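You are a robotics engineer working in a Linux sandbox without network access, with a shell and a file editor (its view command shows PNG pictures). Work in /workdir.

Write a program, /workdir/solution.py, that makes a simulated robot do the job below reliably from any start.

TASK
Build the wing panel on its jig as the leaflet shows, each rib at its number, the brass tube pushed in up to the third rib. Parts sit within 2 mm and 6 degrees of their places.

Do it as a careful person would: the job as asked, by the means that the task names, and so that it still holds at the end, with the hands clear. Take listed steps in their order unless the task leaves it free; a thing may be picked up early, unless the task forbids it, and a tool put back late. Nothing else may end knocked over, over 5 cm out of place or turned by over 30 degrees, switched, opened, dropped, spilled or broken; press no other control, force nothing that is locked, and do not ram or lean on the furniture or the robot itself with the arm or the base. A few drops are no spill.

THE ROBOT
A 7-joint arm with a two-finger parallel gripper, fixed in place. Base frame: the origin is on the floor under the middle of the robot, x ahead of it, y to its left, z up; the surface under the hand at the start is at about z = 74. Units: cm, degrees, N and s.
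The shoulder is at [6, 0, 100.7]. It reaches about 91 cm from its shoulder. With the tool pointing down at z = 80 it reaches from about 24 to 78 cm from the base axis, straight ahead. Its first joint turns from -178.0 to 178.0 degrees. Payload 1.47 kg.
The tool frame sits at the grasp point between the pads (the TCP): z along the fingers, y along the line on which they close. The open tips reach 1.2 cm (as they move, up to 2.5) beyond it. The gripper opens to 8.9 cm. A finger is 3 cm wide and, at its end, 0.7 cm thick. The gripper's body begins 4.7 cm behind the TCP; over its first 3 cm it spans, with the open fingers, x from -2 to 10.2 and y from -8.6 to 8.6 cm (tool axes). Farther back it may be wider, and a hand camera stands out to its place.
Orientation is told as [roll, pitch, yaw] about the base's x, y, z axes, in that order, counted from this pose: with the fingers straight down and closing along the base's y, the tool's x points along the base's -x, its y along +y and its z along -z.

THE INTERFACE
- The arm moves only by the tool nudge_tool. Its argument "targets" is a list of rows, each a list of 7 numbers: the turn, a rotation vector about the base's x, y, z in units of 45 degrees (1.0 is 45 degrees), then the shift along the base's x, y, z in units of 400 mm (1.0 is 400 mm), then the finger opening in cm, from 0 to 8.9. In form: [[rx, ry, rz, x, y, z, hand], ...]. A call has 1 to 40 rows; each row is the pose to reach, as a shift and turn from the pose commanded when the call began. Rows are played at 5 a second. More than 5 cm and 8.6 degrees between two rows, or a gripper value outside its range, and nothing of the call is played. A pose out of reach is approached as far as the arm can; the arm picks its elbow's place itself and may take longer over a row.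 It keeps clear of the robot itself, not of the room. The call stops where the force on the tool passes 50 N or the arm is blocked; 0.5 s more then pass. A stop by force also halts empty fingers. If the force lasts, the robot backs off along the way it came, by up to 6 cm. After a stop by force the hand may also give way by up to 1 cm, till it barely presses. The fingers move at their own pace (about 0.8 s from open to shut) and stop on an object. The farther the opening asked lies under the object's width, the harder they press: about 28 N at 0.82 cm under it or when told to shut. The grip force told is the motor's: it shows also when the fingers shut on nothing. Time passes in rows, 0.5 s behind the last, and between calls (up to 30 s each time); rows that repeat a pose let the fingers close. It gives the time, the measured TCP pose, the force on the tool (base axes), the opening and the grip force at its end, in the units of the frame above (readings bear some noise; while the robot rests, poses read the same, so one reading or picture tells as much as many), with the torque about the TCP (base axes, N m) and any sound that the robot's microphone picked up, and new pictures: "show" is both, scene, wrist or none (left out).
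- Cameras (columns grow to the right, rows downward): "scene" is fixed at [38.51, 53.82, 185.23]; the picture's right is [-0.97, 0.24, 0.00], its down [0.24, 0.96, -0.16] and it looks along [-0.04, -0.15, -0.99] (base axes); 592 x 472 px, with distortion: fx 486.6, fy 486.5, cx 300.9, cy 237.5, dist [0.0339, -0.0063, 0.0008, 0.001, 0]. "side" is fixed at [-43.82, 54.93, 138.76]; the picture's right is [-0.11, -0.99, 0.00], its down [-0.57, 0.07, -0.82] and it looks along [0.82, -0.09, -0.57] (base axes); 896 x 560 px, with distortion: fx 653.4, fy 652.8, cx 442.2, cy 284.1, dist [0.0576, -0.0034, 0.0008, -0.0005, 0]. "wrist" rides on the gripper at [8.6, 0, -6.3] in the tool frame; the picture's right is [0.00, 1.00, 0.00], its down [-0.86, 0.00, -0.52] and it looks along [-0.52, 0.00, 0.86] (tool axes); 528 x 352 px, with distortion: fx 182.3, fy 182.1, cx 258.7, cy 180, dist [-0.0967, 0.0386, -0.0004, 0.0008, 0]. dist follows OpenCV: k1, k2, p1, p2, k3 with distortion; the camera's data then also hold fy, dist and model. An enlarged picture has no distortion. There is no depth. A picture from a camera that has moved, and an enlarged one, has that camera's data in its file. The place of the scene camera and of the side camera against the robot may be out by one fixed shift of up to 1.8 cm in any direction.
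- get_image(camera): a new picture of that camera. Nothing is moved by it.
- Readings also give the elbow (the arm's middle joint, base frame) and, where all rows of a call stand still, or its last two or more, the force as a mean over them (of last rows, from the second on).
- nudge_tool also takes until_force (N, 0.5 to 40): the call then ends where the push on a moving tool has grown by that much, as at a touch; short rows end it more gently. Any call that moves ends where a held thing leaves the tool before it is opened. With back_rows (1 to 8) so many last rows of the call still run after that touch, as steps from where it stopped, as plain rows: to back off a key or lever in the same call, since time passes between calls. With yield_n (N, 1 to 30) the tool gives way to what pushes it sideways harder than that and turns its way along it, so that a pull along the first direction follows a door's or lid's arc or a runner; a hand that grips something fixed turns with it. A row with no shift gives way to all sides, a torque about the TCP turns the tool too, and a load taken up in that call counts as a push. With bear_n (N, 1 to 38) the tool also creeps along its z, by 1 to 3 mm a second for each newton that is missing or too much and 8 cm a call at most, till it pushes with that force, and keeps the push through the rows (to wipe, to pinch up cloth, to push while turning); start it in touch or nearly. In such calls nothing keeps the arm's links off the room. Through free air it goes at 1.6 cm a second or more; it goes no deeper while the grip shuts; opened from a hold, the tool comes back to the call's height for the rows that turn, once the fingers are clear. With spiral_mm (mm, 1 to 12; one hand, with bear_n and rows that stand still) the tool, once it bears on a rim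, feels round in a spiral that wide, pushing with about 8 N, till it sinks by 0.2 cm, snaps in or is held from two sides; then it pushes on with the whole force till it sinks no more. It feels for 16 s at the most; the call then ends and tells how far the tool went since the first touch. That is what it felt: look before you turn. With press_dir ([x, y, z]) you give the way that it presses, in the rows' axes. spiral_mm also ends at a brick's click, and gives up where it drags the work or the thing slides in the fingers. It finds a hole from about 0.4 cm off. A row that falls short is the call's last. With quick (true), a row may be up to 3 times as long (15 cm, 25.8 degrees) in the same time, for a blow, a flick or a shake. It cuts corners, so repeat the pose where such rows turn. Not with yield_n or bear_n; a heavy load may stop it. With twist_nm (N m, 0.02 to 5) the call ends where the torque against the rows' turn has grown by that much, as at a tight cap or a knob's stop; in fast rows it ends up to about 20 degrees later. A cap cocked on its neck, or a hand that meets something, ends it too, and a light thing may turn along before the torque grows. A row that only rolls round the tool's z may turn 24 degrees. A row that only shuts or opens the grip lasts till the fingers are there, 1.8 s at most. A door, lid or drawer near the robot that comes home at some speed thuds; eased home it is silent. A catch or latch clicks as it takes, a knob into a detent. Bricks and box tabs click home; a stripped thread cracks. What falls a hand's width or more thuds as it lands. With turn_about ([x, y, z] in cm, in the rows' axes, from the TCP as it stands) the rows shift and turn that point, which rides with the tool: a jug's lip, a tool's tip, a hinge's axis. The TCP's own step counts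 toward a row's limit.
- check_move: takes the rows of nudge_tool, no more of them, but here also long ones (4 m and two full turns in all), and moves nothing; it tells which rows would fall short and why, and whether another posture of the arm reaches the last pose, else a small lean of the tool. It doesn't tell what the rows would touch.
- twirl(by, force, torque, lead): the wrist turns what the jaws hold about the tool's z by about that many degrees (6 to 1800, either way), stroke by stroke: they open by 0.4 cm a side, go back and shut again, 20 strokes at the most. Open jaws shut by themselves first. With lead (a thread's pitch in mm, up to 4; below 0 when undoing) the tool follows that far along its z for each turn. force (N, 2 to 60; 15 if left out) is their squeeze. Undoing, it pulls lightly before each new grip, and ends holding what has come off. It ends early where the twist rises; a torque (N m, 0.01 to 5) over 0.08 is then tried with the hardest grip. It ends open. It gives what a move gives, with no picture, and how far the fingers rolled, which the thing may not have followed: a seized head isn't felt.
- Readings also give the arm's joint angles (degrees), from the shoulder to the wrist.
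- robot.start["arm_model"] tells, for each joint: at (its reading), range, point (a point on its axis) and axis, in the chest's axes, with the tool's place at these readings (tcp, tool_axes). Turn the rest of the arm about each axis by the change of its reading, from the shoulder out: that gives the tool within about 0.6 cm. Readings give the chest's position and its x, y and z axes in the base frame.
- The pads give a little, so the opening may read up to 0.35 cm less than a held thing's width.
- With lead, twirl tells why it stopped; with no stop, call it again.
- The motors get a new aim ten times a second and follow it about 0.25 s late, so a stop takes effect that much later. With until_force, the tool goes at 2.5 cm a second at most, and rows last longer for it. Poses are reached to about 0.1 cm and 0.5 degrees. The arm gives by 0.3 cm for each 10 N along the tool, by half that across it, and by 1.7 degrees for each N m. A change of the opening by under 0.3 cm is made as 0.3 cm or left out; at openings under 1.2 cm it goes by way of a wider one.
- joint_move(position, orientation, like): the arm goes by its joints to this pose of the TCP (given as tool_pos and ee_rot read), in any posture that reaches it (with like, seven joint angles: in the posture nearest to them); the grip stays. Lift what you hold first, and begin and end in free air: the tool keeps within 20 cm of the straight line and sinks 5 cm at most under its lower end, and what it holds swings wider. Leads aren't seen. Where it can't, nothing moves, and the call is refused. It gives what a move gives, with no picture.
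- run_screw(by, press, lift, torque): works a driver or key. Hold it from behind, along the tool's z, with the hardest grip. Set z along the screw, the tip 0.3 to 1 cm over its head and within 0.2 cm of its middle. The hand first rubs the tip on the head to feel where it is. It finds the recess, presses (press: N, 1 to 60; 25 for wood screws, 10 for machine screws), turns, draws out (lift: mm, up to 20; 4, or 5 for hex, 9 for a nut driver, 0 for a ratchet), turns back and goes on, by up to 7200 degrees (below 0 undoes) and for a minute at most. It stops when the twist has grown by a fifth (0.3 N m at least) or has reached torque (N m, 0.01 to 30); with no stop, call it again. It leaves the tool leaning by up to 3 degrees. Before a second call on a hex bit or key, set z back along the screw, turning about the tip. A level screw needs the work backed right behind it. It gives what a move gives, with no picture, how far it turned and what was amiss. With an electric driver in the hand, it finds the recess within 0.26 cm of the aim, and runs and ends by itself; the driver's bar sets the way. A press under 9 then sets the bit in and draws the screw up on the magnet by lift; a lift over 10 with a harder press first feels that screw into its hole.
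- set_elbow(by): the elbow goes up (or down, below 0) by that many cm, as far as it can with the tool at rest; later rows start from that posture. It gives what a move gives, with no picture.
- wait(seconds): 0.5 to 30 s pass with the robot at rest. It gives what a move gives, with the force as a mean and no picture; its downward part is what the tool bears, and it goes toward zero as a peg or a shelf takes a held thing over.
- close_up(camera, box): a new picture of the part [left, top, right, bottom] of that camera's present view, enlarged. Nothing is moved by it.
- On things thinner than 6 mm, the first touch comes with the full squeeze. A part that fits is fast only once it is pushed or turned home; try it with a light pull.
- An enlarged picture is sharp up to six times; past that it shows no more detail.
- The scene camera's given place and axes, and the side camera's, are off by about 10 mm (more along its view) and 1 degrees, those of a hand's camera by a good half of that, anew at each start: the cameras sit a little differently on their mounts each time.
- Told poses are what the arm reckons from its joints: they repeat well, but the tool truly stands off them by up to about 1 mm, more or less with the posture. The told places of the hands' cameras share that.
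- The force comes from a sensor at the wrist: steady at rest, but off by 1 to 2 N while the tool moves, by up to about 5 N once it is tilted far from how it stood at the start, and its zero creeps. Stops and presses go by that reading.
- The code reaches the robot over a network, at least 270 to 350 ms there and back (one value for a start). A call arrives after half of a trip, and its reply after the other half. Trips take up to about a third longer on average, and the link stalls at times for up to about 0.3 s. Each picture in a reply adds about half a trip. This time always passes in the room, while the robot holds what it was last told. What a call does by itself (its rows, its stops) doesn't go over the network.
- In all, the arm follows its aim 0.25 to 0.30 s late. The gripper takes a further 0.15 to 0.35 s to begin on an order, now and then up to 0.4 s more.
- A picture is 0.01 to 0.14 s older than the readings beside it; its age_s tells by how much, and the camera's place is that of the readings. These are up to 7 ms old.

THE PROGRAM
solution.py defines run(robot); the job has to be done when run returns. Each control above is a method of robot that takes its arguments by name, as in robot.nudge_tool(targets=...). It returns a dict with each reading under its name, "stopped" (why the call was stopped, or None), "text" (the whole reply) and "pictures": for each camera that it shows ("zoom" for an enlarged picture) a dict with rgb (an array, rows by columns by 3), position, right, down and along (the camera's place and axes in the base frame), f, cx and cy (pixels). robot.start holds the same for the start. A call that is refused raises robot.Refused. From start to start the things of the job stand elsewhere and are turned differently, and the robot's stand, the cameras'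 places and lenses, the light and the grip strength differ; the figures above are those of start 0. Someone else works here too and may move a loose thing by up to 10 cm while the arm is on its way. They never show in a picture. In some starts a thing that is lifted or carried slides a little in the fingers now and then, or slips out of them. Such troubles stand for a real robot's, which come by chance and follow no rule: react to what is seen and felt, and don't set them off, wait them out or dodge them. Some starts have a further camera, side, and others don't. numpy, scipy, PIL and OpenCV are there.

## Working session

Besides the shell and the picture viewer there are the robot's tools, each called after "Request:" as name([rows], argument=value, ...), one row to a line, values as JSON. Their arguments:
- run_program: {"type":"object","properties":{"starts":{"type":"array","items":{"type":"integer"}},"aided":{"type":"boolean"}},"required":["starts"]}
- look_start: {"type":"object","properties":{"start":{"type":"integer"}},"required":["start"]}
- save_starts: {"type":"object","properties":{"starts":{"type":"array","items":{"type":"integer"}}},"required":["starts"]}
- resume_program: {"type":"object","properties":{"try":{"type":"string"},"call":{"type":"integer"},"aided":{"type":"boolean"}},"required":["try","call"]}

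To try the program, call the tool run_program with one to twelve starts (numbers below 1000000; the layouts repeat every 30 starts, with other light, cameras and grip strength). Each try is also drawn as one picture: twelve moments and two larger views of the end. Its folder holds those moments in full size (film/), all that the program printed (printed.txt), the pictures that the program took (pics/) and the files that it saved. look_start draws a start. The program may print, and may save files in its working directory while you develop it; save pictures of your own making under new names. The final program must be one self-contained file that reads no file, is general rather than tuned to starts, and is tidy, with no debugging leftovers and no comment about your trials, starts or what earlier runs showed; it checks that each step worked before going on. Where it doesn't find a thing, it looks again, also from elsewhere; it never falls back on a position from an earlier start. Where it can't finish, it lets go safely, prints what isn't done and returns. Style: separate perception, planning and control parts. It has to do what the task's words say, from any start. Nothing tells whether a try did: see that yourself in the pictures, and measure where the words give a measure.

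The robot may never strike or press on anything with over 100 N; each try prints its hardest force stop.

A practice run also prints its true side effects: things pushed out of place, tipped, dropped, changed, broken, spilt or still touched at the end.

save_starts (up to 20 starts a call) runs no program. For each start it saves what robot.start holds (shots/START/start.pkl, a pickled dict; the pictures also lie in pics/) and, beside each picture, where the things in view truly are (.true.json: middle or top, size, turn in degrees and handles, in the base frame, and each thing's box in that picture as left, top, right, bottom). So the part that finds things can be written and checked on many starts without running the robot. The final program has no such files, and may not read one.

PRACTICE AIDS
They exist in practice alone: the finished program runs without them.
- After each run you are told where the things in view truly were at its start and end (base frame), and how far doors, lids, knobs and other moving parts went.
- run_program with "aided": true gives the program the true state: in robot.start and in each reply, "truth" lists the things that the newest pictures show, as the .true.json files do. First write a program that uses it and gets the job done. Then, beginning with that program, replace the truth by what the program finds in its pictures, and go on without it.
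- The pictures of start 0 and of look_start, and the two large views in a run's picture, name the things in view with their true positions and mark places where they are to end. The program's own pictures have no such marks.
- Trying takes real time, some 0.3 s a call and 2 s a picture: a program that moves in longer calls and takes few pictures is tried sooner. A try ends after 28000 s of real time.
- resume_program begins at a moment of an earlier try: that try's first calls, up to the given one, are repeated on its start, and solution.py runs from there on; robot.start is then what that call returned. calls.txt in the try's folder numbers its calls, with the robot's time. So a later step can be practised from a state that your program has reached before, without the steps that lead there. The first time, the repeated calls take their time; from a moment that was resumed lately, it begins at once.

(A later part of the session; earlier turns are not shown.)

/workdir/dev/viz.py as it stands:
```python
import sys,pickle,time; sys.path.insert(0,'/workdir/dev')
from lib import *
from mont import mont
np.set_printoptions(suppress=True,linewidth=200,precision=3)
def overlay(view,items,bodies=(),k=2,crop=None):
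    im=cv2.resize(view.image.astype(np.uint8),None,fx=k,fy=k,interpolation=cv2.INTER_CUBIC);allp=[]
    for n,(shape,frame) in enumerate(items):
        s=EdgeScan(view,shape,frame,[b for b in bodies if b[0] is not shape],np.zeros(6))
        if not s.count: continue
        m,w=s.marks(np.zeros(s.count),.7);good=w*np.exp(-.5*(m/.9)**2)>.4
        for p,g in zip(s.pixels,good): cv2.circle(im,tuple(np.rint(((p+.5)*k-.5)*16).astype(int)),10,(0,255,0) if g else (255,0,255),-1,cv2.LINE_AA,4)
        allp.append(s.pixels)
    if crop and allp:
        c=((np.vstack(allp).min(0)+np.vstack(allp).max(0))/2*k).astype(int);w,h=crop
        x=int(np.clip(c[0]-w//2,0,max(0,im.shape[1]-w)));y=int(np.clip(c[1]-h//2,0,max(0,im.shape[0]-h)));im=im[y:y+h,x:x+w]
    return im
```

```bash
cd /workdir && cut -c1-190 runs/012_start0/debug.txt | grep -v "jig_offset" | head -75
```

```text
[18]   move TOUCH at [-0.01  7.03  3.9 ] togo [ 0.01 -0.03 -1.8 ] f [ 0.  -0.1  0.7] w 0.0
[23]   fit#0 survey_rods rear stringer d [0.07 0.   0.   0.   0.01 0.02] m 0.73 490
[23]   fit#1 survey_rods rear stringer d [ 0.07  0.02 -0.    0.    0.    0.05] m 0.7 484
[23]   fit#2 survey_rods lower spar d [ 0.05  0.02 -0.    0.    0.    0.01] m 0.83 480
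[23]   fit#3 survey_rods lower spar d [ 0.02  0.26 -0.04 -0.   -0.    0.01] m 0.84 457
[25]   fit#4 survey_tube joiner tube d [ 0.1  -0.02 -0.   -0.    0.01  0.1 ] m 0.86 174
[35]   fit#5 blobs [ 15.5 -14.1   0.7] L2.9 A2.3 b0.0; [ 16.4 -10.8   0.7] L4.4 A6.4 b0.0;
[39]   fit#6 best servo mount [ 17.33 -11.71   0.58  -0.07   0.1   17.98] m 0.88 451 t 1.7
[41]   fit#7 blobs [49.3 -3.  -0.8] L3.4 A7.7 b0.3;
[45]   fit#8 best servo [ 49.47  -2.95  -0.87 -76.87  61.93 -60.09] m 0.58 1020 t 3.2
[45] board [ 36.73  45.29  75.5    0.     0.   -44.93] mount [-0.03  0.49  0.5  -0.19  0.31 -0.25] shoulder [ 10.22 -53.75  25.2 ]
[45]     lower spar: [  0.1 -12.1]; rib W1: [30.8  2. ]; rib W2: [-30.7   2.1]; rib W3: [-41.1   2.1]; rib W4: [41.2  2. ]; rib W5: [-25.5   2.1]; rib W6: [36.  2.]; rib W7: [-36.    2.1]; r
[45] == lower spar clock 98.4
[46] MOVE lower spar seat from [  0.1 -12.1   1.5   0.    0.    0. ] grip [-0.  -0.   1.7] hd -180 tilt [-0.  0.  0.] op 1.9
[50]   fit#9 pick lower spar d [0.01 0.01 0.03 0.   0.03 0.02] m 0.89 346
[64]   fit#11 measure_hold lower spar d [ 0.01  0.04 -0.39 -0.01 -2.33 -0.04] m 0.79 301
[64]   fit#12 measure_hold lower spar d [-0.12  0.04 -0.58 -0.01 -2.24 -0.06] m 0.83 298
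[68]   move ok at [0.08 3.33 4.61] togo [-0.02 -0.09 -0.21] f [-0.2  1.2  4. ] w 0.61
[82]   fit#17 inspect lower spar d [-0.01 -0.05  0.01  0.   -0.03  0.02] m 0.59 974
[82]   fit#18 inspect lower spar d [-0.1  -0.05  0.   -0.   -0.02  0.02] m 0.59 948
[82] == rib W1 clock 156.1
[83] MOVE rib W1 seat from [30.8  2.   0.6 -0.3  0.1 -0. ] grip [-0.   2.7  2.8] hd 90 tilt [-0.  0.  0.] op 1.6
[87]   fit#19 pick rib W1 d [0.   0.03 0.02 0.03 0.02 0.05] m 0.77 234
[99]   fit#21 measure_hold rib W1 d [ 0.05 -0.05 -0.31 -0.81  0.07 -0.04] m 0.8 187
[99]   fit#22 measure_hold rib W1 d [ 0.05 -0.66 -0.42  1.06 -0.02 -0.03] m 0.8 183
[101]   move ok at [-15.74   6.01   5.39] togo [-0.08 -0.02 -0.23] f [2.5 0.6 3.7] w 0.29
[109]   fit#25 inspect rib W1 d [ 0.06 -0.07 -0.03 -0.27  0.07 -0.05] m 0.79 716
[109] == rib W2 clock 200.1
[110] MOVE rib W2 seat from [-30.7   2.1   0.6  -0.    0.3  -0. ] grip [-0.   2.5  2.9] hd 90 tilt [5. 0. 0.] op 1.6
[114]   fit#26 pick rib W2 d [ 0.04 -0.07  0.01  0.02  0.02  0.09] m 0.78 394
[128]   fit#28 measure_hold rib W2 d [ 0.04 -0.26 -0.32 -1.22  0.1   0.08] m 0.76 177
[128]   fit#29 measure_hold rib W2 d [ 0.05 -0.58 -0.56 -0.23  0.06  0.1 ] m 0.75 178
[132]   move TOUCH at [-11.28   6.04   6.19] togo [-0.01 -0.01 -0.81] f [0.3 0.7 0.9] w 0.29
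[140]   fit#32 inspect rib W2 d [ 0.14 -0.03  0.2  -0.7   0.9   0.48] m 0.58 656
[140]   fit#33 inspect rib W2 d [ 0.19 -0.19  0.09 -2.9   1.09 -0.5 ] m 0.6 633
[141] MOVE rib W2 seat from [-11.1   3.1   2.7  -2.9   1.1  -0.5] grip [-0.   2.7  2.8] hd 90 tilt [-3.  1.  0.] op 1.6
[145]   fit#34 pick rib W2 d [-0.27 -0.12  0.02  0.02 -0.08 -0.04] m 0.77 216
[157]   fit#36 measure_hold rib W2 d [ 0.06 -0.06 -0.05  0.92  0.08  0.16] m 0.7 169
[157]   fit#37 measure_hold rib W2 d [ 0.07 -0.06 -0.05  0.92 -0.17  0.2 ] m 0.7 169
[161]   move TOUCH at [-11.28   6.02   5.48] togo [-0.02 -0.03 -0.67] f [0.6 0.3 0.9] w 0.29
[169]   fit#40 inspect rib W2 d [ 0.13  0.11  0.12 -0.46  1.15  0.53] m 0.58 670
[169]   fit#41 inspect rib W2 d [ 0.33 -0.09 -0.39 -3.35  2.06 -0.9 ] m 0.54 593
[170] MOVE rib W2 seat from [-11.1   3.4   2.7  -0.5   1.1   0.5] grip [-0.   2.7  2.8] hd 91 tilt [-0.  1.  0.] op 1.6
[174]   fit#42 pick rib W2 d [ 0.1   0.09 -0.01  0.01 -0.41 -1.01] m 0.5 374
[188]   fit#44 measure_hold rib W2 d [ 0.06 -0.04  0.04 -1.22  0.21  0.6 ] m 0.7 174
[188]   fit#45 measure_hold rib W2 d [ 0.08 -0.69  0.07 -0.24  0.12  0.67] m 0.69 164
[190]   move TOUCH at [-11.2    5.87   5.43] togo [-0.08  0.01 -0.67] f [0.2 0.8 1.3] w 0.29
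[198]   fit#48 inspect rib W2 d [ 0.14 -0.09  0.16 -0.49  1.01  0.52] m 0.58 677
[198]   fit#49 inspect rib W2 d [ 0.54 -0.54 -0.85  0.71  3.21  0.9 ] m 0.55 565
[199] MOVE rib W2 seat from [-11.1   3.2   2.8  -0.5   1.    0.5] grip [-0.   2.7  2.8] hd 91 tilt [-0.  1.  0.] op 1.6
[203]   fit#50 pick rib W2 d [-0.21 -0.08  0.   -0.03 -0.14 -1.07] m 0.82 372
[216]   fit#52 measure_hold rib W2 d [ 0.06 -0.2  -0.13  0.1   0.14  0.22] m 0.7 172
[216]   fit#53 measure_hold rib W2 d [ 0.08  0.56 -0.04 -3.12 -0.19  0.28] m 0.71 179
[220]   move TOUCH at [-11.25   6.24   5.54] togo [-0.06 -0.04 -0.6 ] f [0.3 0.7 1.5] w 0.29
[228]   fit#56 inspect rib W2 d [ 0.18  0.05  0.14 -0.3   1.32  0.91] m 0.56 656
[228]   fit#57 inspect rib W2 d [ 0.18  0.16  0.15 -0.51  1.19  0.86] m 0.58 659
[229] MOVE rib W2 seat from [-11.1   3.5   2.7  -0.5   1.2   0.9] grip [-0.   2.7  2.8] hd 91 tilt [-1.  1.  0.] op 1.6
[233]   fit#58 pick rib W2 d [ 0.1   0.   -0.01  0.01 -0.27 -0.91] m 0.48 380
[247]   fit#60 measure_hold rib W2 d [ 0.07 -0.17 -0.09 -1.01  0.18  0.69] m 0.7 172
[247]   fit#61 measure_hold rib W2 d [ 0.08 -0.71 -0.15 -0.25  0.    0.75] m 0.7 164
[251]   move TOUCH at [-11.25   6.19   5.68] togo [-0.06 -0.04 -0.66] f [0.6 0.9 1.3] w 0.32
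[259]   fit#64 inspect rib W2 d [ 0.14  0.17  0.16 -0.3   1.17  0.52] m 0.58 655
[259]   fit#65 inspect rib W2 d [ 0.16 -0.14  0.1   0.54  1.73  0.71] m 0.54 646
[260] MOVE rib W2 seat from [-11.1   3.5   2.8  -0.3   1.2   0.5] grip [-0.   2.7  2.8] hd 91 tilt [-0.  1.  0.] op 1.6
[264]   fit#66 pick rib W2 d [ 0.15 -0.02 -0.    0.01 -0.1  -0.74] m 0.38 371
[264] PRINT rib W2: it is no longer where it was
[266]   fit#67 blobs [-11.3 -10.9   0.7] L8.4 A4.1 b0.0; [-11.    2.6   2.3] L4.5 A1.9 b0.0;
[270]   fit#68 best rib W2 [-12.72  -9.15   0.23   0.75  -2.42  89.39] m 0.39 383 t 1.0
[270]   fit#69 best rib W2 [-9.97 -9.09  1.44 21.23 13.06 89.5 ] m 0.41 466 t 1.7
[274]   fit#70 best rib W2 [-9.11  3.13  1.66 -1.64  5.28 89.26] m 0.36 365 t 1.0
[274]   fit#71 best rib W2 [ -9.46   3.01   1.91 -23.07  22.59  87.94] m 0.48 234 t 1.5
[276]   fit#72 blobs [-11.7 -13.4   0.7] L3.0 A1.3 b0.0; [-10.9   6.5   2.3] L12.8 A7.7 b0.0;
[280]   fit#73 best rib W2 [-9.56  4.13  1.35 -0.91 -0.52 90.97] m 0.3 343 t 1.1
[280]   fit#74 best rib W2 [-9.15  4.44  3.81 27.64 30.37 84.33] m 0.31 364 t 1.7
[282]   fit#75 blobs [-36.8 -15.2   0.7] L1.6 A1.6 b0.0; [-33.9 -11.4   0.7] L3.1 A2.8 b0.0; [-10.5   6.5   2.3] L13.0 A12.1 b0.0;
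```

View /workdir/runs/012_start0/film.png

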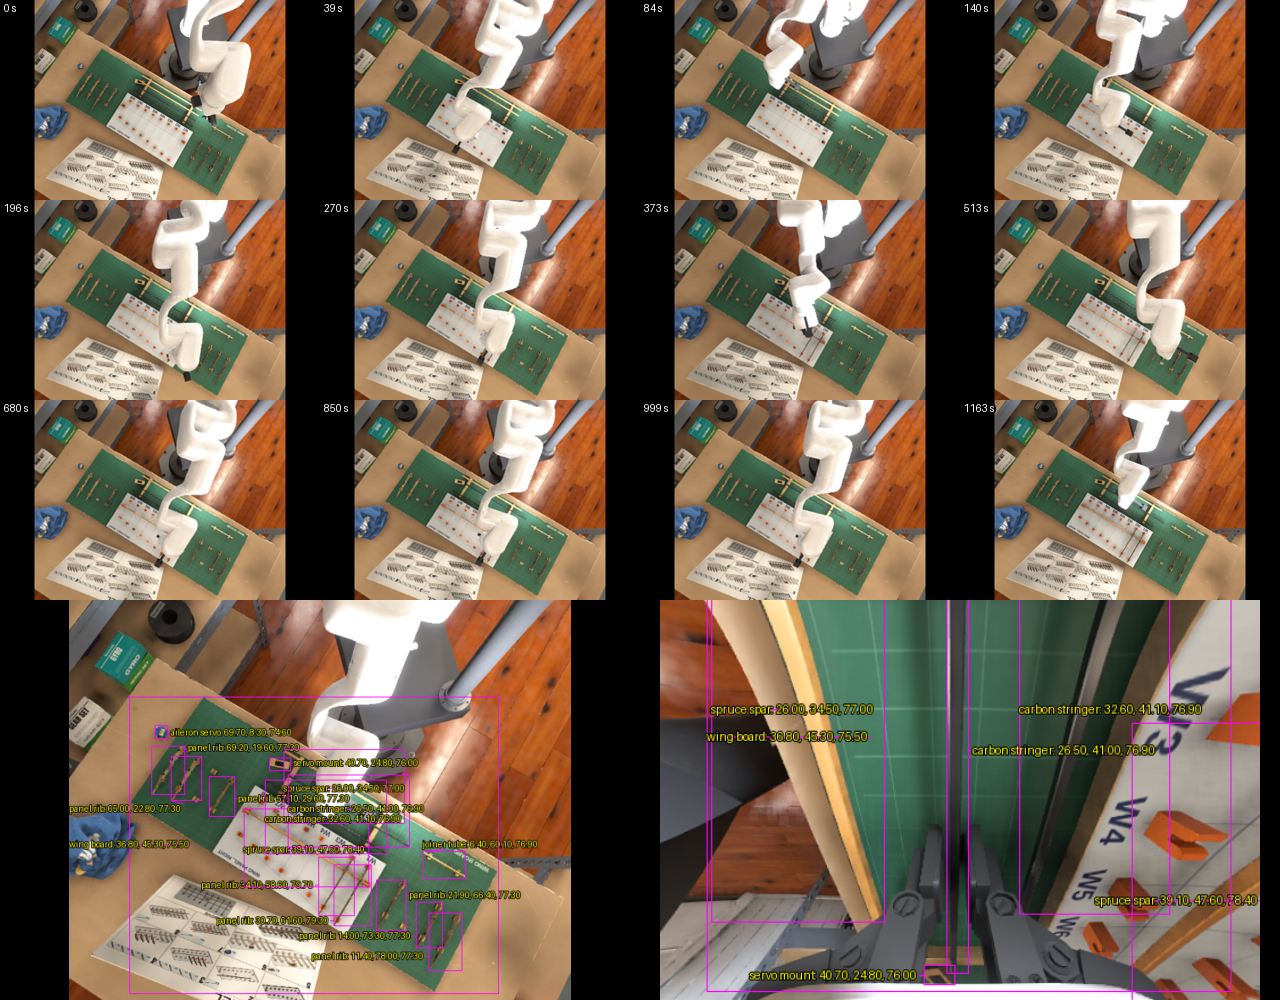

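```bash
cd /workdir && grep -n "jig_offset" runs/012_start0/debug.txt | head -14 | cut -c1-130; K=1.2 python3 dev/fv.py 012 21 28 32
```

```text
16:[62]   fit#10 jig_offset JIG d [ 0.   -0.03  0.02  0.    0.01 -0.08] m 0.78 619
20:[73]   fit#13 jig_offset JIG d [-0.04  0.01  0.02 -0.    0.03 -0.01] m 0.81 713
21:[76]   fit#14 jig_offset JIG d [-0.06  0.08  0.04  0.02  0.02  0.01] m 0.78 631
22:[79]   fit#15 jig_offset JIG d [ 0.01  0.03  0.01  0.02 -0.03  0.  ] m 0.8 909
23:[82]   fit#16 jig_offset JIG d [ 0.04 -0.04 -0.   -0.   -0.    0.03] m 0.77 665
29:[97]   fit#20 jig_offset JIG d [-0.03 -0.01 -0.    0.01  0.01 -0.02] m 0.78 736
33:[106]   fit#23 jig_offset JIG d [-0.05  0.03  0.01 -0.    0.02 -0.03] m 0.73 603
34:[109]   fit#24 jig_offset JIG d [-0.06  0.1   0.03  0.01  0.02  0.01] m 0.8 556
39:[126]   fit#27 jig_offset JIG d [ 0.01  0.   -0.01  0.01  0.02  0.02] m 0.79 862
43:[137]   fit#30 jig_offset JIG d [-0.02  0.02  0.01 -0.01  0.02 -0.01] m 0.81 608
44:[140]   fit#31 jig_offset JIG d [-0.06  0.09  0.05  0.02  0.02  0.  ] m 0.76 621
49:[155]   fit#35 jig_offset JIG d [-0.02  0.   -0.    0.01  0.03  0.01] m 0.78 846
53:[166]   fit#38 jig_offset JIG d [-0.04  0.03  0.01 -0.01  0.02 -0.03] m 0.82 613
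54:[169]   fit#39 jig_offset JIG d [-0.06  0.08  0.04  0.02  0.01  0.01] m 0.77 621
```

View /workdir/v/m.png

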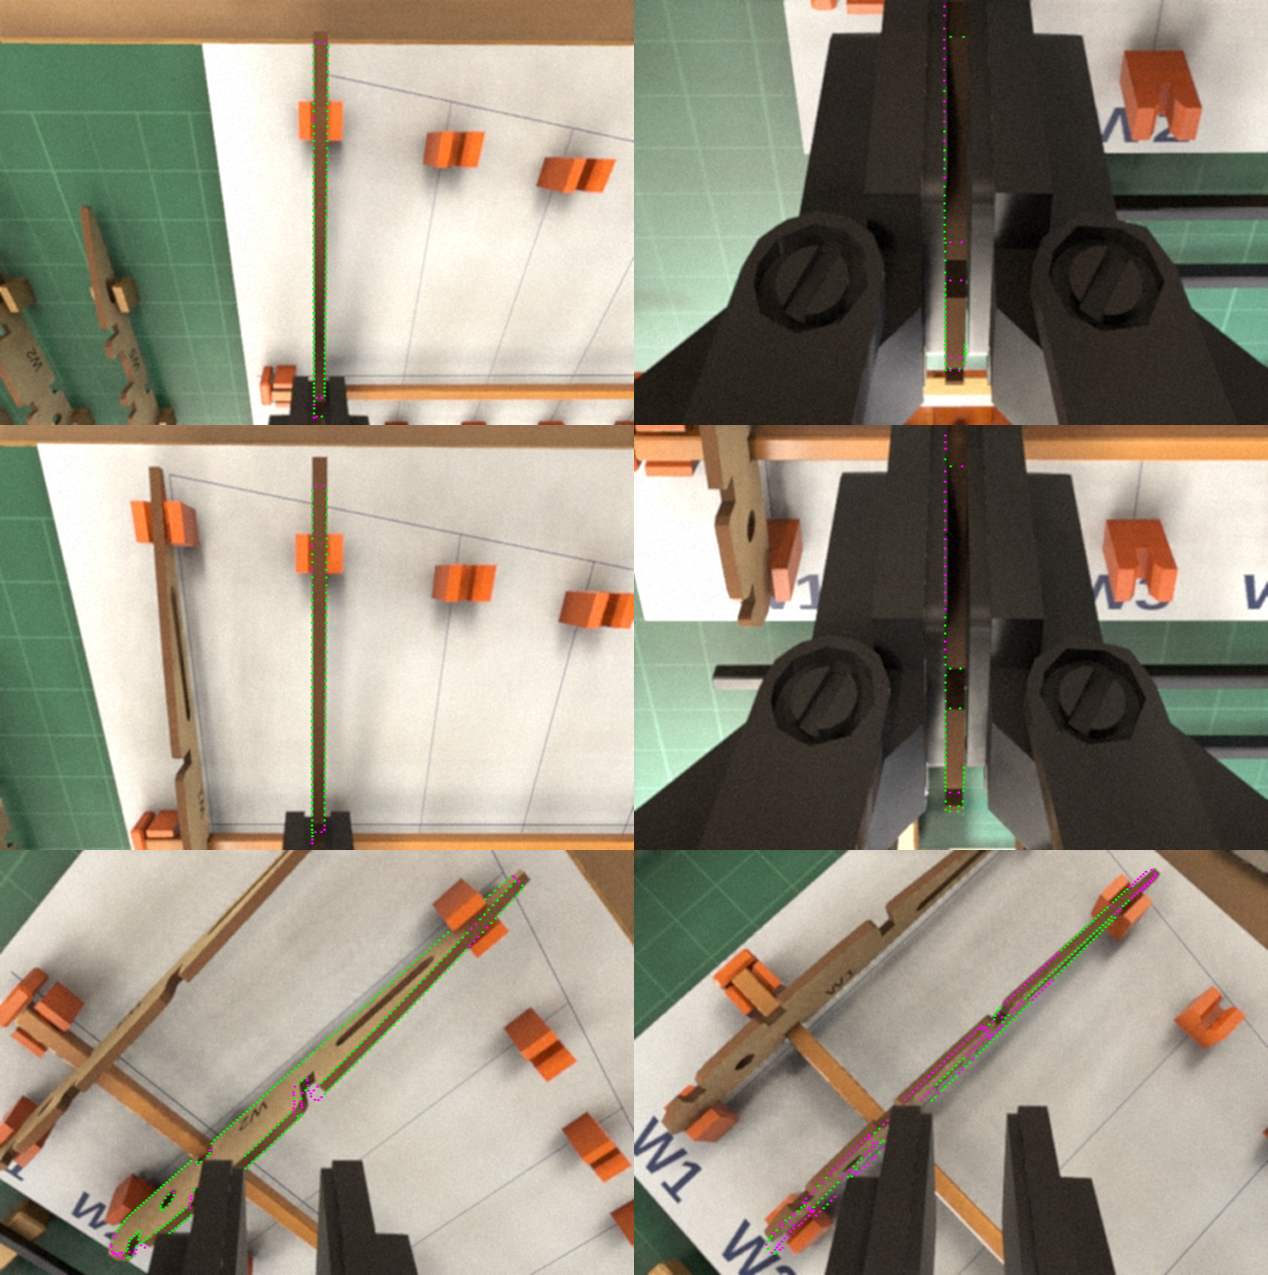

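```bash
cd /workdir && ls && wc -l src/*.py dev/*.py
```

```text
build.sh
dev
pics
runs
shots
solution.py
src
start0
tr.py
v
    29 src/00_head.py
   212 src/10_geometry.py
   179 src/20_kit.py
   172 src/30_track.py
   224 src/35_find.py
   307 src/50_plan.py
   173 src/60_control.py
   158 src/70_scout.py
   219 src/80_job.py
    29 dev/an.py
    46 dev/ba0.py
    82 dev/base.py
    20 dev/e1.py
     3 dev/full.py
    29 dev/fv.py
   106 dev/hook.py
  1673 dev/lib.py
    12 dev/mont.py
    30 dev/plan_test.py
    20 dev/t1.py
    24 dev/t2.py
    18 dev/t3.py
    11 dev/t4.py
    23 dev/t5.py
    16 dev/viz.py
  3815 total
```

```bash
cd /workdir && cat src/00_head.py src/10_geometry.py src/20_kit.py
```

```text
"""Builds the wing panel on its jig.

The order is the leaflet's: lower spar, ribs W1 to W8, servo mount, servo, stringers and
upper spar, joiner tube. Every part is found in the hand camera's pictures by fitting its
outline, is measured again in the fingers together with the jig, is set down by feel and is
checked where it sits.

Lengths are in cm and angles in degrees. Poses are 4 x 4 matrices, in the board's frame
unless named otherwise: x along the span from W1 to W8, y from the ribs' noses to their
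tails, z up from the green mat.
"""
import itertools
from dataclasses import dataclass

import cv2
import numpy as np
from scipy import ndimage
from scipy.optimize import least_squares
from scipy.spatial.transform import Rotation


class Trouble(Exception):
    """A step did not work out."""


class Slip(Trouble):
    """What was held has left the fingers."""


# ======================================================================================
# Geometry
# ======================================================================================

def pose(place=(0, 0, 0), axes=np.eye(3)):
    result = np.eye(4)
    result[:3, :3], result[:3, 3] = axes, place
    return result


def shift(x=0.0, y=0.0, z=0.0):
    return pose((x, y, z))


def turn(axis, angle):
    return pose(axes=Rotation.from_euler(axis, angle, degrees=True).as_matrix())


def motion(step):
    """The pose for three shifts and a rotation vector."""
    return pose(step[:3], Rotation.from_rotvec(step[3:], degrees=True).as_matrix())


def step_of(change):
    return np.r_[change[:3, 3], Rotation.from_matrix(change[:3, :3]).as_rotvec(degrees=True)]


def inverse(frame):
    return pose(-frame[:3, 3] @ frame[:3, :3], frame[:3, :3].T)


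def carry(frame, points):
    return np.asarray(points, float) @ frame[:3, :3].T + frame[:3, 3]


def gap(first, second):
    """Distance and angle between two poses."""
    step = step_of(inverse(first) @ second)
    return np.linalg.norm(step[:3]), np.linalg.norm(step[3:])


def blend(first, second, share):
    return first @ motion(share * step_of(inverse(first) @ second))


def unit(vectors):
    vectors = np.asarray(vectors, float)
    return vectors / (np.linalg.norm(vectors, axis=-1, keepdims=True) + 1e-12)


def wrap(angle):
    return (angle + 180.0) % 360.0 - 180.0


def bearing(vector):
    return np.degrees(np.arctan2(vector[1], vector[0]))


def circle(u, v, radius, corners=16):
    angles = (np.arange(corners) + 0.5) * 2 * np.pi / corners
    return np.c_[u + radius * np.cos(angles), v + radius * np.sin(angles)]


def oblong(u0, u1, v0, v1, bevel=0.0):
    if not bevel:
        return [(u0, v0), (u1, v0), (u1, v1), (u0, v1)]
    return [(u0 + bevel, v0), (u1 - bevel, v0), (u1, v0 + bevel), (u1, v1 - bevel),
            (u1 - bevel, v1), (u0 + bevel, v1), (u0, v1 - bevel), (u0, v0 + bevel)]


class Prism:
    """An outline with holes, drawn out along one axis. `order` names the outline's two
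    axes and then that one."""

    def __init__(self, order, outline, low, high, holes=()):
        self.order = ["xyz".index(name) for name in order]
        self.low, self.high = min(low, high), max(low, high)
        self.rings = [self._wound(outline, 1)] + [self._wound(hole, -1) for hole in holes]
        self.starts = np.vstack(self.rings)
        self.sides = np.vstack([np.roll(ring, -1, axis=0) - ring for ring in self.rings])
        self.least = self._lift(self.starts.min(axis=0), self.low)
        self.most = self._lift(self.starts.max(axis=0), self.high)

    @staticmethod
    def _wound(ring, sense):
        ring = np.array(ring, float)
        area = cv2.contourArea(ring.astype(np.float32), oriented=True)
        return ring if area * sense > 0 else ring[::-1]

    def _lift(self, flat, height):
        point = np.zeros(3)
        point[self.order] = flat[0], flat[1], height
        return point

    def _holds(self, flat):
        offset = flat[:, None] - self.starts
        spans = (offset[..., 1] < 0) != (offset[..., 1] < self.sides[:, 1])
        side = offset[..., 0] * self.sides[:, 1] - offset[..., 1] * self.sides[:, 0]
        return (spans & ((side < 0) == (self.sides[:, 1] > 0))).sum(axis=1) % 2 == 1

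    def contains(self, points):
        height = points[:, self.order[2]]
        return (height > self.low) & (height < self.high) & self._holds(points[:, self.order[:2]])

    def edges(self):
        """Yields each edge's two ends and the normals of the two faces that meet in it."""
        for ring in self.rings:
            sides = unit(np.roll(ring, -1, axis=0) - ring)
            normals = [self._lift((side[1], -side[0]), 0) for side in sides]
            for k, corner in enumerate(ring):
                for height, sign in ((self.low, -1), (self.high, 1)):
                    yield (self._lift(corner, height), self._lift(ring[(k + 1) % len(ring)], height),
                           normals[k], self._lift((0, 0), sign))
                yield self._lift(corner, self.low), self._lift(corner, self.high), normals[k - 1], normals[k]

    def hides(self, points, eye):
        """Which of the points this prism hides from the eye."""
        rays = eye - points
        rays[np.abs(rays) < 1e-9] = 1e-9
        bounds = np.stack([(self.least - points) / rays, (self.most - points) / rays])
        enter = np.maximum(bounds.min(axis=0).max(axis=1), 0)
        leave = np.minimum(bounds.max(axis=0).min(axis=1), 1)
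        hidden = enter < leave
        if hidden.any():
            first = (points + enter[:, None] * rays)[hidden][:, self.order[:2]]
            path = ((leave - enter)[:, None] * rays)[hidden][:, None, self.order[:2]]
            offset = self.starts - first[:, None]
            cross = path[..., 0] * self.sides[:, 1] - path[..., 1] * self.sides[:, 0] + 1e-12
            on_path = (offset[..., 0] * self.sides[:, 1] - offset[..., 1] * self.sides[:, 0]) / cross
            on_side = (offset[..., 0] * path[..., 1] - offset[..., 1] * path[..., 0]) / cross
            cuts = (np.abs(on_path - 0.5) < 0.5) & (np.abs(on_side - 0.5) < 0.5)
            hidden[hidden] = cuts.any(axis=1) | self._holds(first + path[:, 0] / 2)
        return hidden

    def distance(self, points, limit):
        """The least distance of the points, below zero if one lies inside; at most `limit`."""
        points = points[((points > self.least - limit) & (points < self.most + limit)).all(axis=1)]
        if not len(points):
            return limit
        flat, height = points[:, self.order[:2]], points[:, self.order[2]]
        offset = flat[:, None] - self.starts
        along = np.clip((offset * self.sides).sum(axis=2) / (self.sides ** 2).sum(axis=1), 0, 1)
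        across = np.linalg.norm(offset - along[..., None] * self.sides, axis=2).min(axis=1)
        across[self._holds(flat)] *= -1
        beyond = np.maximum(self.low - height, height - self.high)
        outside = np.hypot(np.maximum(across, 0), np.maximum(beyond, 0))
        return min(limit, (outside + np.minimum(np.maximum(across, beyond), 0)).min())


def block(x0, x1, y0, y1, z0, z1):
    return Prism("xyz", oblong(x0, x1, y0, y1), z0, z1)


class Shape:
    """A body made of prisms, with points strewn along its edges."""

    def __init__(self, prisms, spacing=0.2):
        self.prisms = list(prisms)
        rows = []
        for prism in self.prisms:
            for start, end, left, right in prism.edges():
                length = np.linalg.norm(end - start)
                count = max(1, round(length / spacing))
                places = start + np.outer((np.arange(count) + 0.5) / count, end - start)
                rest = np.r_[(end - start) / count, left, right]
                rows.append(np.c_[places, np.tile(rest, (count, 1))])
        self.points, self.strides, self.left, self.right = np.split(np.vstack(rows), 4, axis=1)
        self.least = np.min([prism.least for prism in self.prisms], axis=0)
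        self.most = np.max([prism.most for prism in self.prisms], axis=0)
        self.corners = np.array(list(itertools.product(*zip(self.least, self.most))))
        beside, across = (self.contains(self.points + 0.003 * side * (self.left - self.right)) for side in (1, -1))
        self.seam = (beside | across) & ~self.contains(self.points + 0.003 * (self.left + self.right))

    def contains(self, points):
        return np.any([prism.contains(points) for prism in self.prisms], axis=0)

    def outline(self, eye):
        """Which edge points lie on a contour or on a sharp crease that faces the eye."""
        rays = eye - self.points
        left, right = (rays * self.left).sum(axis=1) > 0, (rays * self.right).sum(axis=1) > 0
        sharp = (self.left * self.right).sum(axis=1) < 0.8
        return ((left != right) | (left & sharp)) & ~self.seam

    def hides(self, points, eye):
        hidden = np.zeros(len(points), bool)
        for prism in self.prisms:
            hidden |= prism.hides(points, eye)
        return hidden

    def distance(self, points, limit):
        points = points[((points > self.least - limit) & (points < self.most + limit)).all(axis=1)]
        return min(prism.distance(points, limit) for prism in self.prisms) if len(points) else limit


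def lever_arms(shape):
    """How far a shape reaches from each of its three axes."""
    squares = (shape.corners ** 2).max(axis=0)
    return np.sqrt(squares.sum() - squares)


def clearance(bodies, others, limit=1.0):
    """The least gap between two lists of (shape, pose); at most `limit`."""
    for (shape, frame), (other, other_frame) in itertools.product(bodies, others):
        relative = inverse(other_frame) @ frame
        corners = carry(relative, shape.corners)
        reach = max(limit, 0.01)
        if (corners.min(axis=0) < other.most + reach).all() and (corners.max(axis=0) > other.least - reach).all():
            limit = min(limit, other.distance(carry(relative, shape.points), reach),
                        shape.distance(carry(inverse(relative), other.points), reach))
    return limit


# ======================================================================================
# The kit and the gripper
# ======================================================================================

MAT_HEIGHT = 75.5        # the mat over the floor, as a first guess
TABLE_Z = -1.5
JIG_TOP = 1.6
SLOT_FLOOR = 2.6         # the ribs and the lower spar rest at this height
SPAR_LINE = 3.3
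RIB_PITCH = 4.5
RIB_THICKNESS = 0.3
STAND_FLOOR = 0.6
STAND_LINE = 2.0         # where the ribs' spar notches lie in their stands
STANDS = [side * (25.5 + 5.2 * k) for side in (-1, 1) for k in range(4)]
RACK_TOP = 1.2
CRADLE = (-32.0, -11.0, 1.4)
TUBE_HOLE = (-1.6, 1.15)
FRONT_NOTCH, MAIN_NOTCH, REAR_NOTCH, MOUNT_NOTCH = (-3.1, 1.5), (0.0, 1.82), (4.2, 1.0), (2.1, 1.22)


def station(index):
    return (index - 3.5) * RIB_PITCH


def rib_tail(index):
    return 12.5 - 0.75 * index


def fork(middle, slot, width, foot, floor, top, flare=0.15):
    """The outline of a block with a flared slot."""
    half = [(slot / 2, floor), (slot / 2, top - 0.25), (slot / 2 + flare, top), (width / 2, top), (width / 2, foot)]
    return [(middle + u, v) for u, v in half] + [(middle - u, v) for u, v in reversed(half)]


def rib_shape(index):
    """A rib; its origin is the middle of the lower spar notch's mouth."""
    tail = rib_tail(index)
    aft = np.linspace(0, 1, 11)
    crest = np.vstack([[(-4.0, 1.69), (-3.3, 2.03), (-2.4, 2.26), (-1.4, 2.37)], np.c_[aft * tail, 2.4 - 2 * aft ** 1.72]])

    def top(y):
        return np.interp(y, *crest.T)

    notches = [(*FRONT_NOTCH, 0.54), (*MAIN_NOTCH, 0.64), (*REAR_NOTCH, 0.54)]
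    if index in (3, 4):
        notches.append((*MOUNT_NOTCH, 2.04))
    back = [[tuple(corner)] for corner in crest if all(abs(corner[0] - y) > width / 2 + 0.11 for y, _, width in notches)]
    for y, floor, width in notches:
        walls = []
        for side in (-1, 1):
            wall, lip = y + side * width / 2, y + side * (width / 2 + 0.1)
            flared = side * y <= 0
            rim = [(lip, top(lip)), (wall, top(lip) - 0.17)] if flared else [(wall, top(wall))]
            walls += (rim + [(wall, floor)])[::-side]
        back.append(walls)
    belly = [(tail, 0), (0.42, 0), (0.32, 0.15), (0.32, 0.6), (-0.32, 0.6), (-0.32, 0.15), (-0.42, 0),
             (-3.9, 0), (-4.4, 0.25), (-4.6, 0.75), (-4.35, 1.35)]
    holes = [circle(*TUBE_HOLE, 0.33, 12)] if index < 2 else []
    outline = belly + [corner for piece in sorted(back) for corner in piece]
    return Shape([Prism("yzx", outline, -RIB_THICKNESS / 2, RIB_THICKNESS / 2, holes)], 0.15)


def rod_shape(side):
    return Shape([Prism("yzx", oblong(-side / 2, side / 2, -side / 2, side / 2), -18, 18)], 0.15)


def mount_shape():
    """The mount; its origin is the middle of its bounding box, like the servo's."""
    plate = Prism("xyz", oblong(-2.6, 2.6, -1, 1), 0.25, 0.55, [oblong(-1.18, 1.18, -0.63, 0.63)])
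    return Shape([plate, block(-2.05, 2.05, 0.63, 1, -0.55, 0.25), block(-2.05, 2.05, -1, -0.63, -0.55, 0.25)], 0.1)


def servo_shape():
    """The servo, with its hub toward +x."""
    case = [block(-1.15, 1.15, -0.48, 0.48, -1.24, 0.88), block(-1.03, 1.03, -0.6, 0.6, -1.24, 0.88),
            block(-1.03, 1.03, -0.48, 0.48, -1.4, 1.0)]
    labels, flange = block(-0.91, 0.91, -0.605, 0.605, -1.21, -0.2), block(-1.6, 1.6, -0.55, 0.55, 0.03, 0.18)
    hub = [Prism("xyz", circle(0.5, 0, 0.51), 1.0, 1.26), Prism("xyz", circle(0.5, 0, 0.58), 1.26, 1.36)]
    return Shape([*case, labels, flange, *hub], 0.08)


def jig_shape():
    prisms = [block(-19.5, 19.5, -3.5, 16.5, 0, JIG_TOP)]
    for index in range(8):
        clip = fork(station(index), 0.34, 1.34, JIG_TOP, SLOT_FLOOR, 3.3)
        for y in (SPAR_LINE - 3.8, SPAR_LINE + rib_tail(index) - 1.4):
            prisms.append(Prism("xzy", clip, y - 0.5, y + 0.5))
    for side in (-1, 1):
        prisms.append(Prism("yzx", fork(SPAR_LINE, 0.64, 1.44, JIG_TOP, SLOT_FLOOR, 3.3), side * 16.9, side * 17.9))
        prisms.append(Prism("xyz", oblong(side * 18.3 - 0.25, side * 18.3 + 0.25, 2.58, 4.02), JIG_TOP, 3.27))
    return Shape(prisms, 0.25)


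def stands_shape():
    """The ribs' stands, the rods' rack and the tube's cradle."""
    prisms = [Prism("xzy", fork(x, 0.36, 1.36, 0, STAND_FLOOR, 1.2), y - 0.6, y + 0.6)
              for x in STANDS for y in (-1.0, 7.6)]
    prisms += [block(x - 0.6, x + 0.6, -16.4, -4.8, 0, RACK_TOP) for x in (-13, 13)]
    prisms += [Prism("yzx", fork(-11, 0.66, 1.44, 0, 1.1, 1.55), x - 0.4, x + 0.4) for x in (-36, -28)]
    return Shape(prisms, 0.3)


JIG = jig_shape()
STAND_SET = stands_shape()
BOARD = Shape([block(-45, 45, -17, 17, TABLE_Z, 0)], 0.5)
TABLE = Shape([block(-80, 80, -18.5, 50, TABLE_Z - 3, TABLE_Z)], 5.0)
KEEP_OUT = Shape([Prism("yzx", [(19, TABLE_Z), (32, 30), (45, 30), (45, TABLE_Z)], -25, 26),      # the leaflet
                  block(36, 62, 19, 46, TABLE_Z, 8)], 1.0)                                       # the rag
FURNITURE = [(shape, np.eye(4)) for shape in (JIG, STAND_SET, BOARD, TABLE, KEEP_OUT)]


def ground_height(x, y):
    on_board = (np.abs(x) < 45) & (np.abs(y) < 17)
    on_jig = (np.abs(x) < 19.5) & (np.abs(y - 6.5) < 10)
    return np.where(on_jig, JIG_TOP, np.where(on_board, 0.0, TABLE_Z))


def finger_reach(opening):
    """How far the finger tips reach beyond the grasp point."""
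    return float(np.interp(opening, (0, 1, 2, 3.5, 5, 7, 8.9), (2.5, 2.55, 2.57, 2.52, 2.35, 1.92, 1.2)))


def finger_shape():
    """One finger; its origin is the middle of the pad's front edge, and y points outward."""
    knuckle = [(0.35, -3.9), (1.65, -3.9), (1.9, -4.7), (4.6, -5.8), (4.6, -7.4), (0.35, -7.4)]
    return Shape([block(-1.55, 1.55, 0, 0.7, -5.3, 0), block(-1.15, 1.15, 0.7, 1.35, -4.2, -1.45),
                  Prism("yzx", knuckle, -1.7, 1.7)], 0.3)


FINGER = finger_shape()
PALM = Shape([block(-2, 2.6, -5, 5, -11, -4.7), block(-5, 5, -5, 5, -22, -9), block(2.6, 10.2, -2, 2, -12, -7.5)], 1.0)
CAMERA_BODY = Shape([block(7, 10.2, -2.2, 2.2, -9, -4.7)], 1.0)


def finger_bodies(tool, opening):
    return [(FINGER, tool @ turn("z", angle) @ shift(0, opening / 2, finger_reach(opening))) for angle in (0, 180)]


def gripper_bodies(tool, opening):
    return finger_bodies(tool, opening) + [(PALM, tool), (CAMERA_BODY, tool)]


RODS = ("spar", "stringer")
SMALL = ("mount", "servo")


@dataclass(eq=False)
class Part:
    name: str
    kind: str
    shape: Shape
    seat: np.ndarray            # where it is to end
    pose: np.ndarray = None     # where it was last seen, if it isn't in the fingers
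    trace: np.ndarray = None    # where to look first when it is missing
    done: bool = False


def surroundings(parts, without=None):
    """All that stands on the table, as far as it is known."""
    return FURNITURE + [(part.shape, part.pose) for part in parts if part is not without and part.pose is not None]


def make_parts():
    """The parts in the leaflet's order."""
    def on_ribs(x, spot, lift):
        return shift(x, SPAR_LINE + spot[0], SLOT_FLOOR + spot[1] + lift)

    spar, stringer = rod_shape(0.6), rod_shape(0.5)
    tube = Shape([Prism("yzx", circle(0, 0, 0.3, 24), -6, 6)], 0.15)
    ribs = [Part(f"rib W{k + 1}", "rib", rib_shape(k), on_ribs(station(k), (0, 0), 0)) for k in range(8)]
    return [Part("lower spar", "spar", spar, on_ribs(0, (0, 0), 0.3)), *ribs,
            Part("servo mount", "mount", mount_shape(), on_ribs(0, MOUNT_NOTCH, -0.25)),
            Part("servo", "servo", servo_shape(), on_ribs(0, MOUNT_NOTCH, 0.28)),
            Part("rear stringer", "stringer", stringer, on_ribs(0, REAR_NOTCH, 0.25)),
            Part("front stringer", "stringer", stringer, on_ribs(0, FRONT_NOTCH, 0.25)),
            Part("upper spar", "spar", spar, on_ribs(0, MAIN_NOTCH, 0.3)),
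            Part("joiner tube", "tube", tube, on_ribs(station(2) - RIB_THICKNESS / 2 - 6, TUBE_HOLE, 0))]
```

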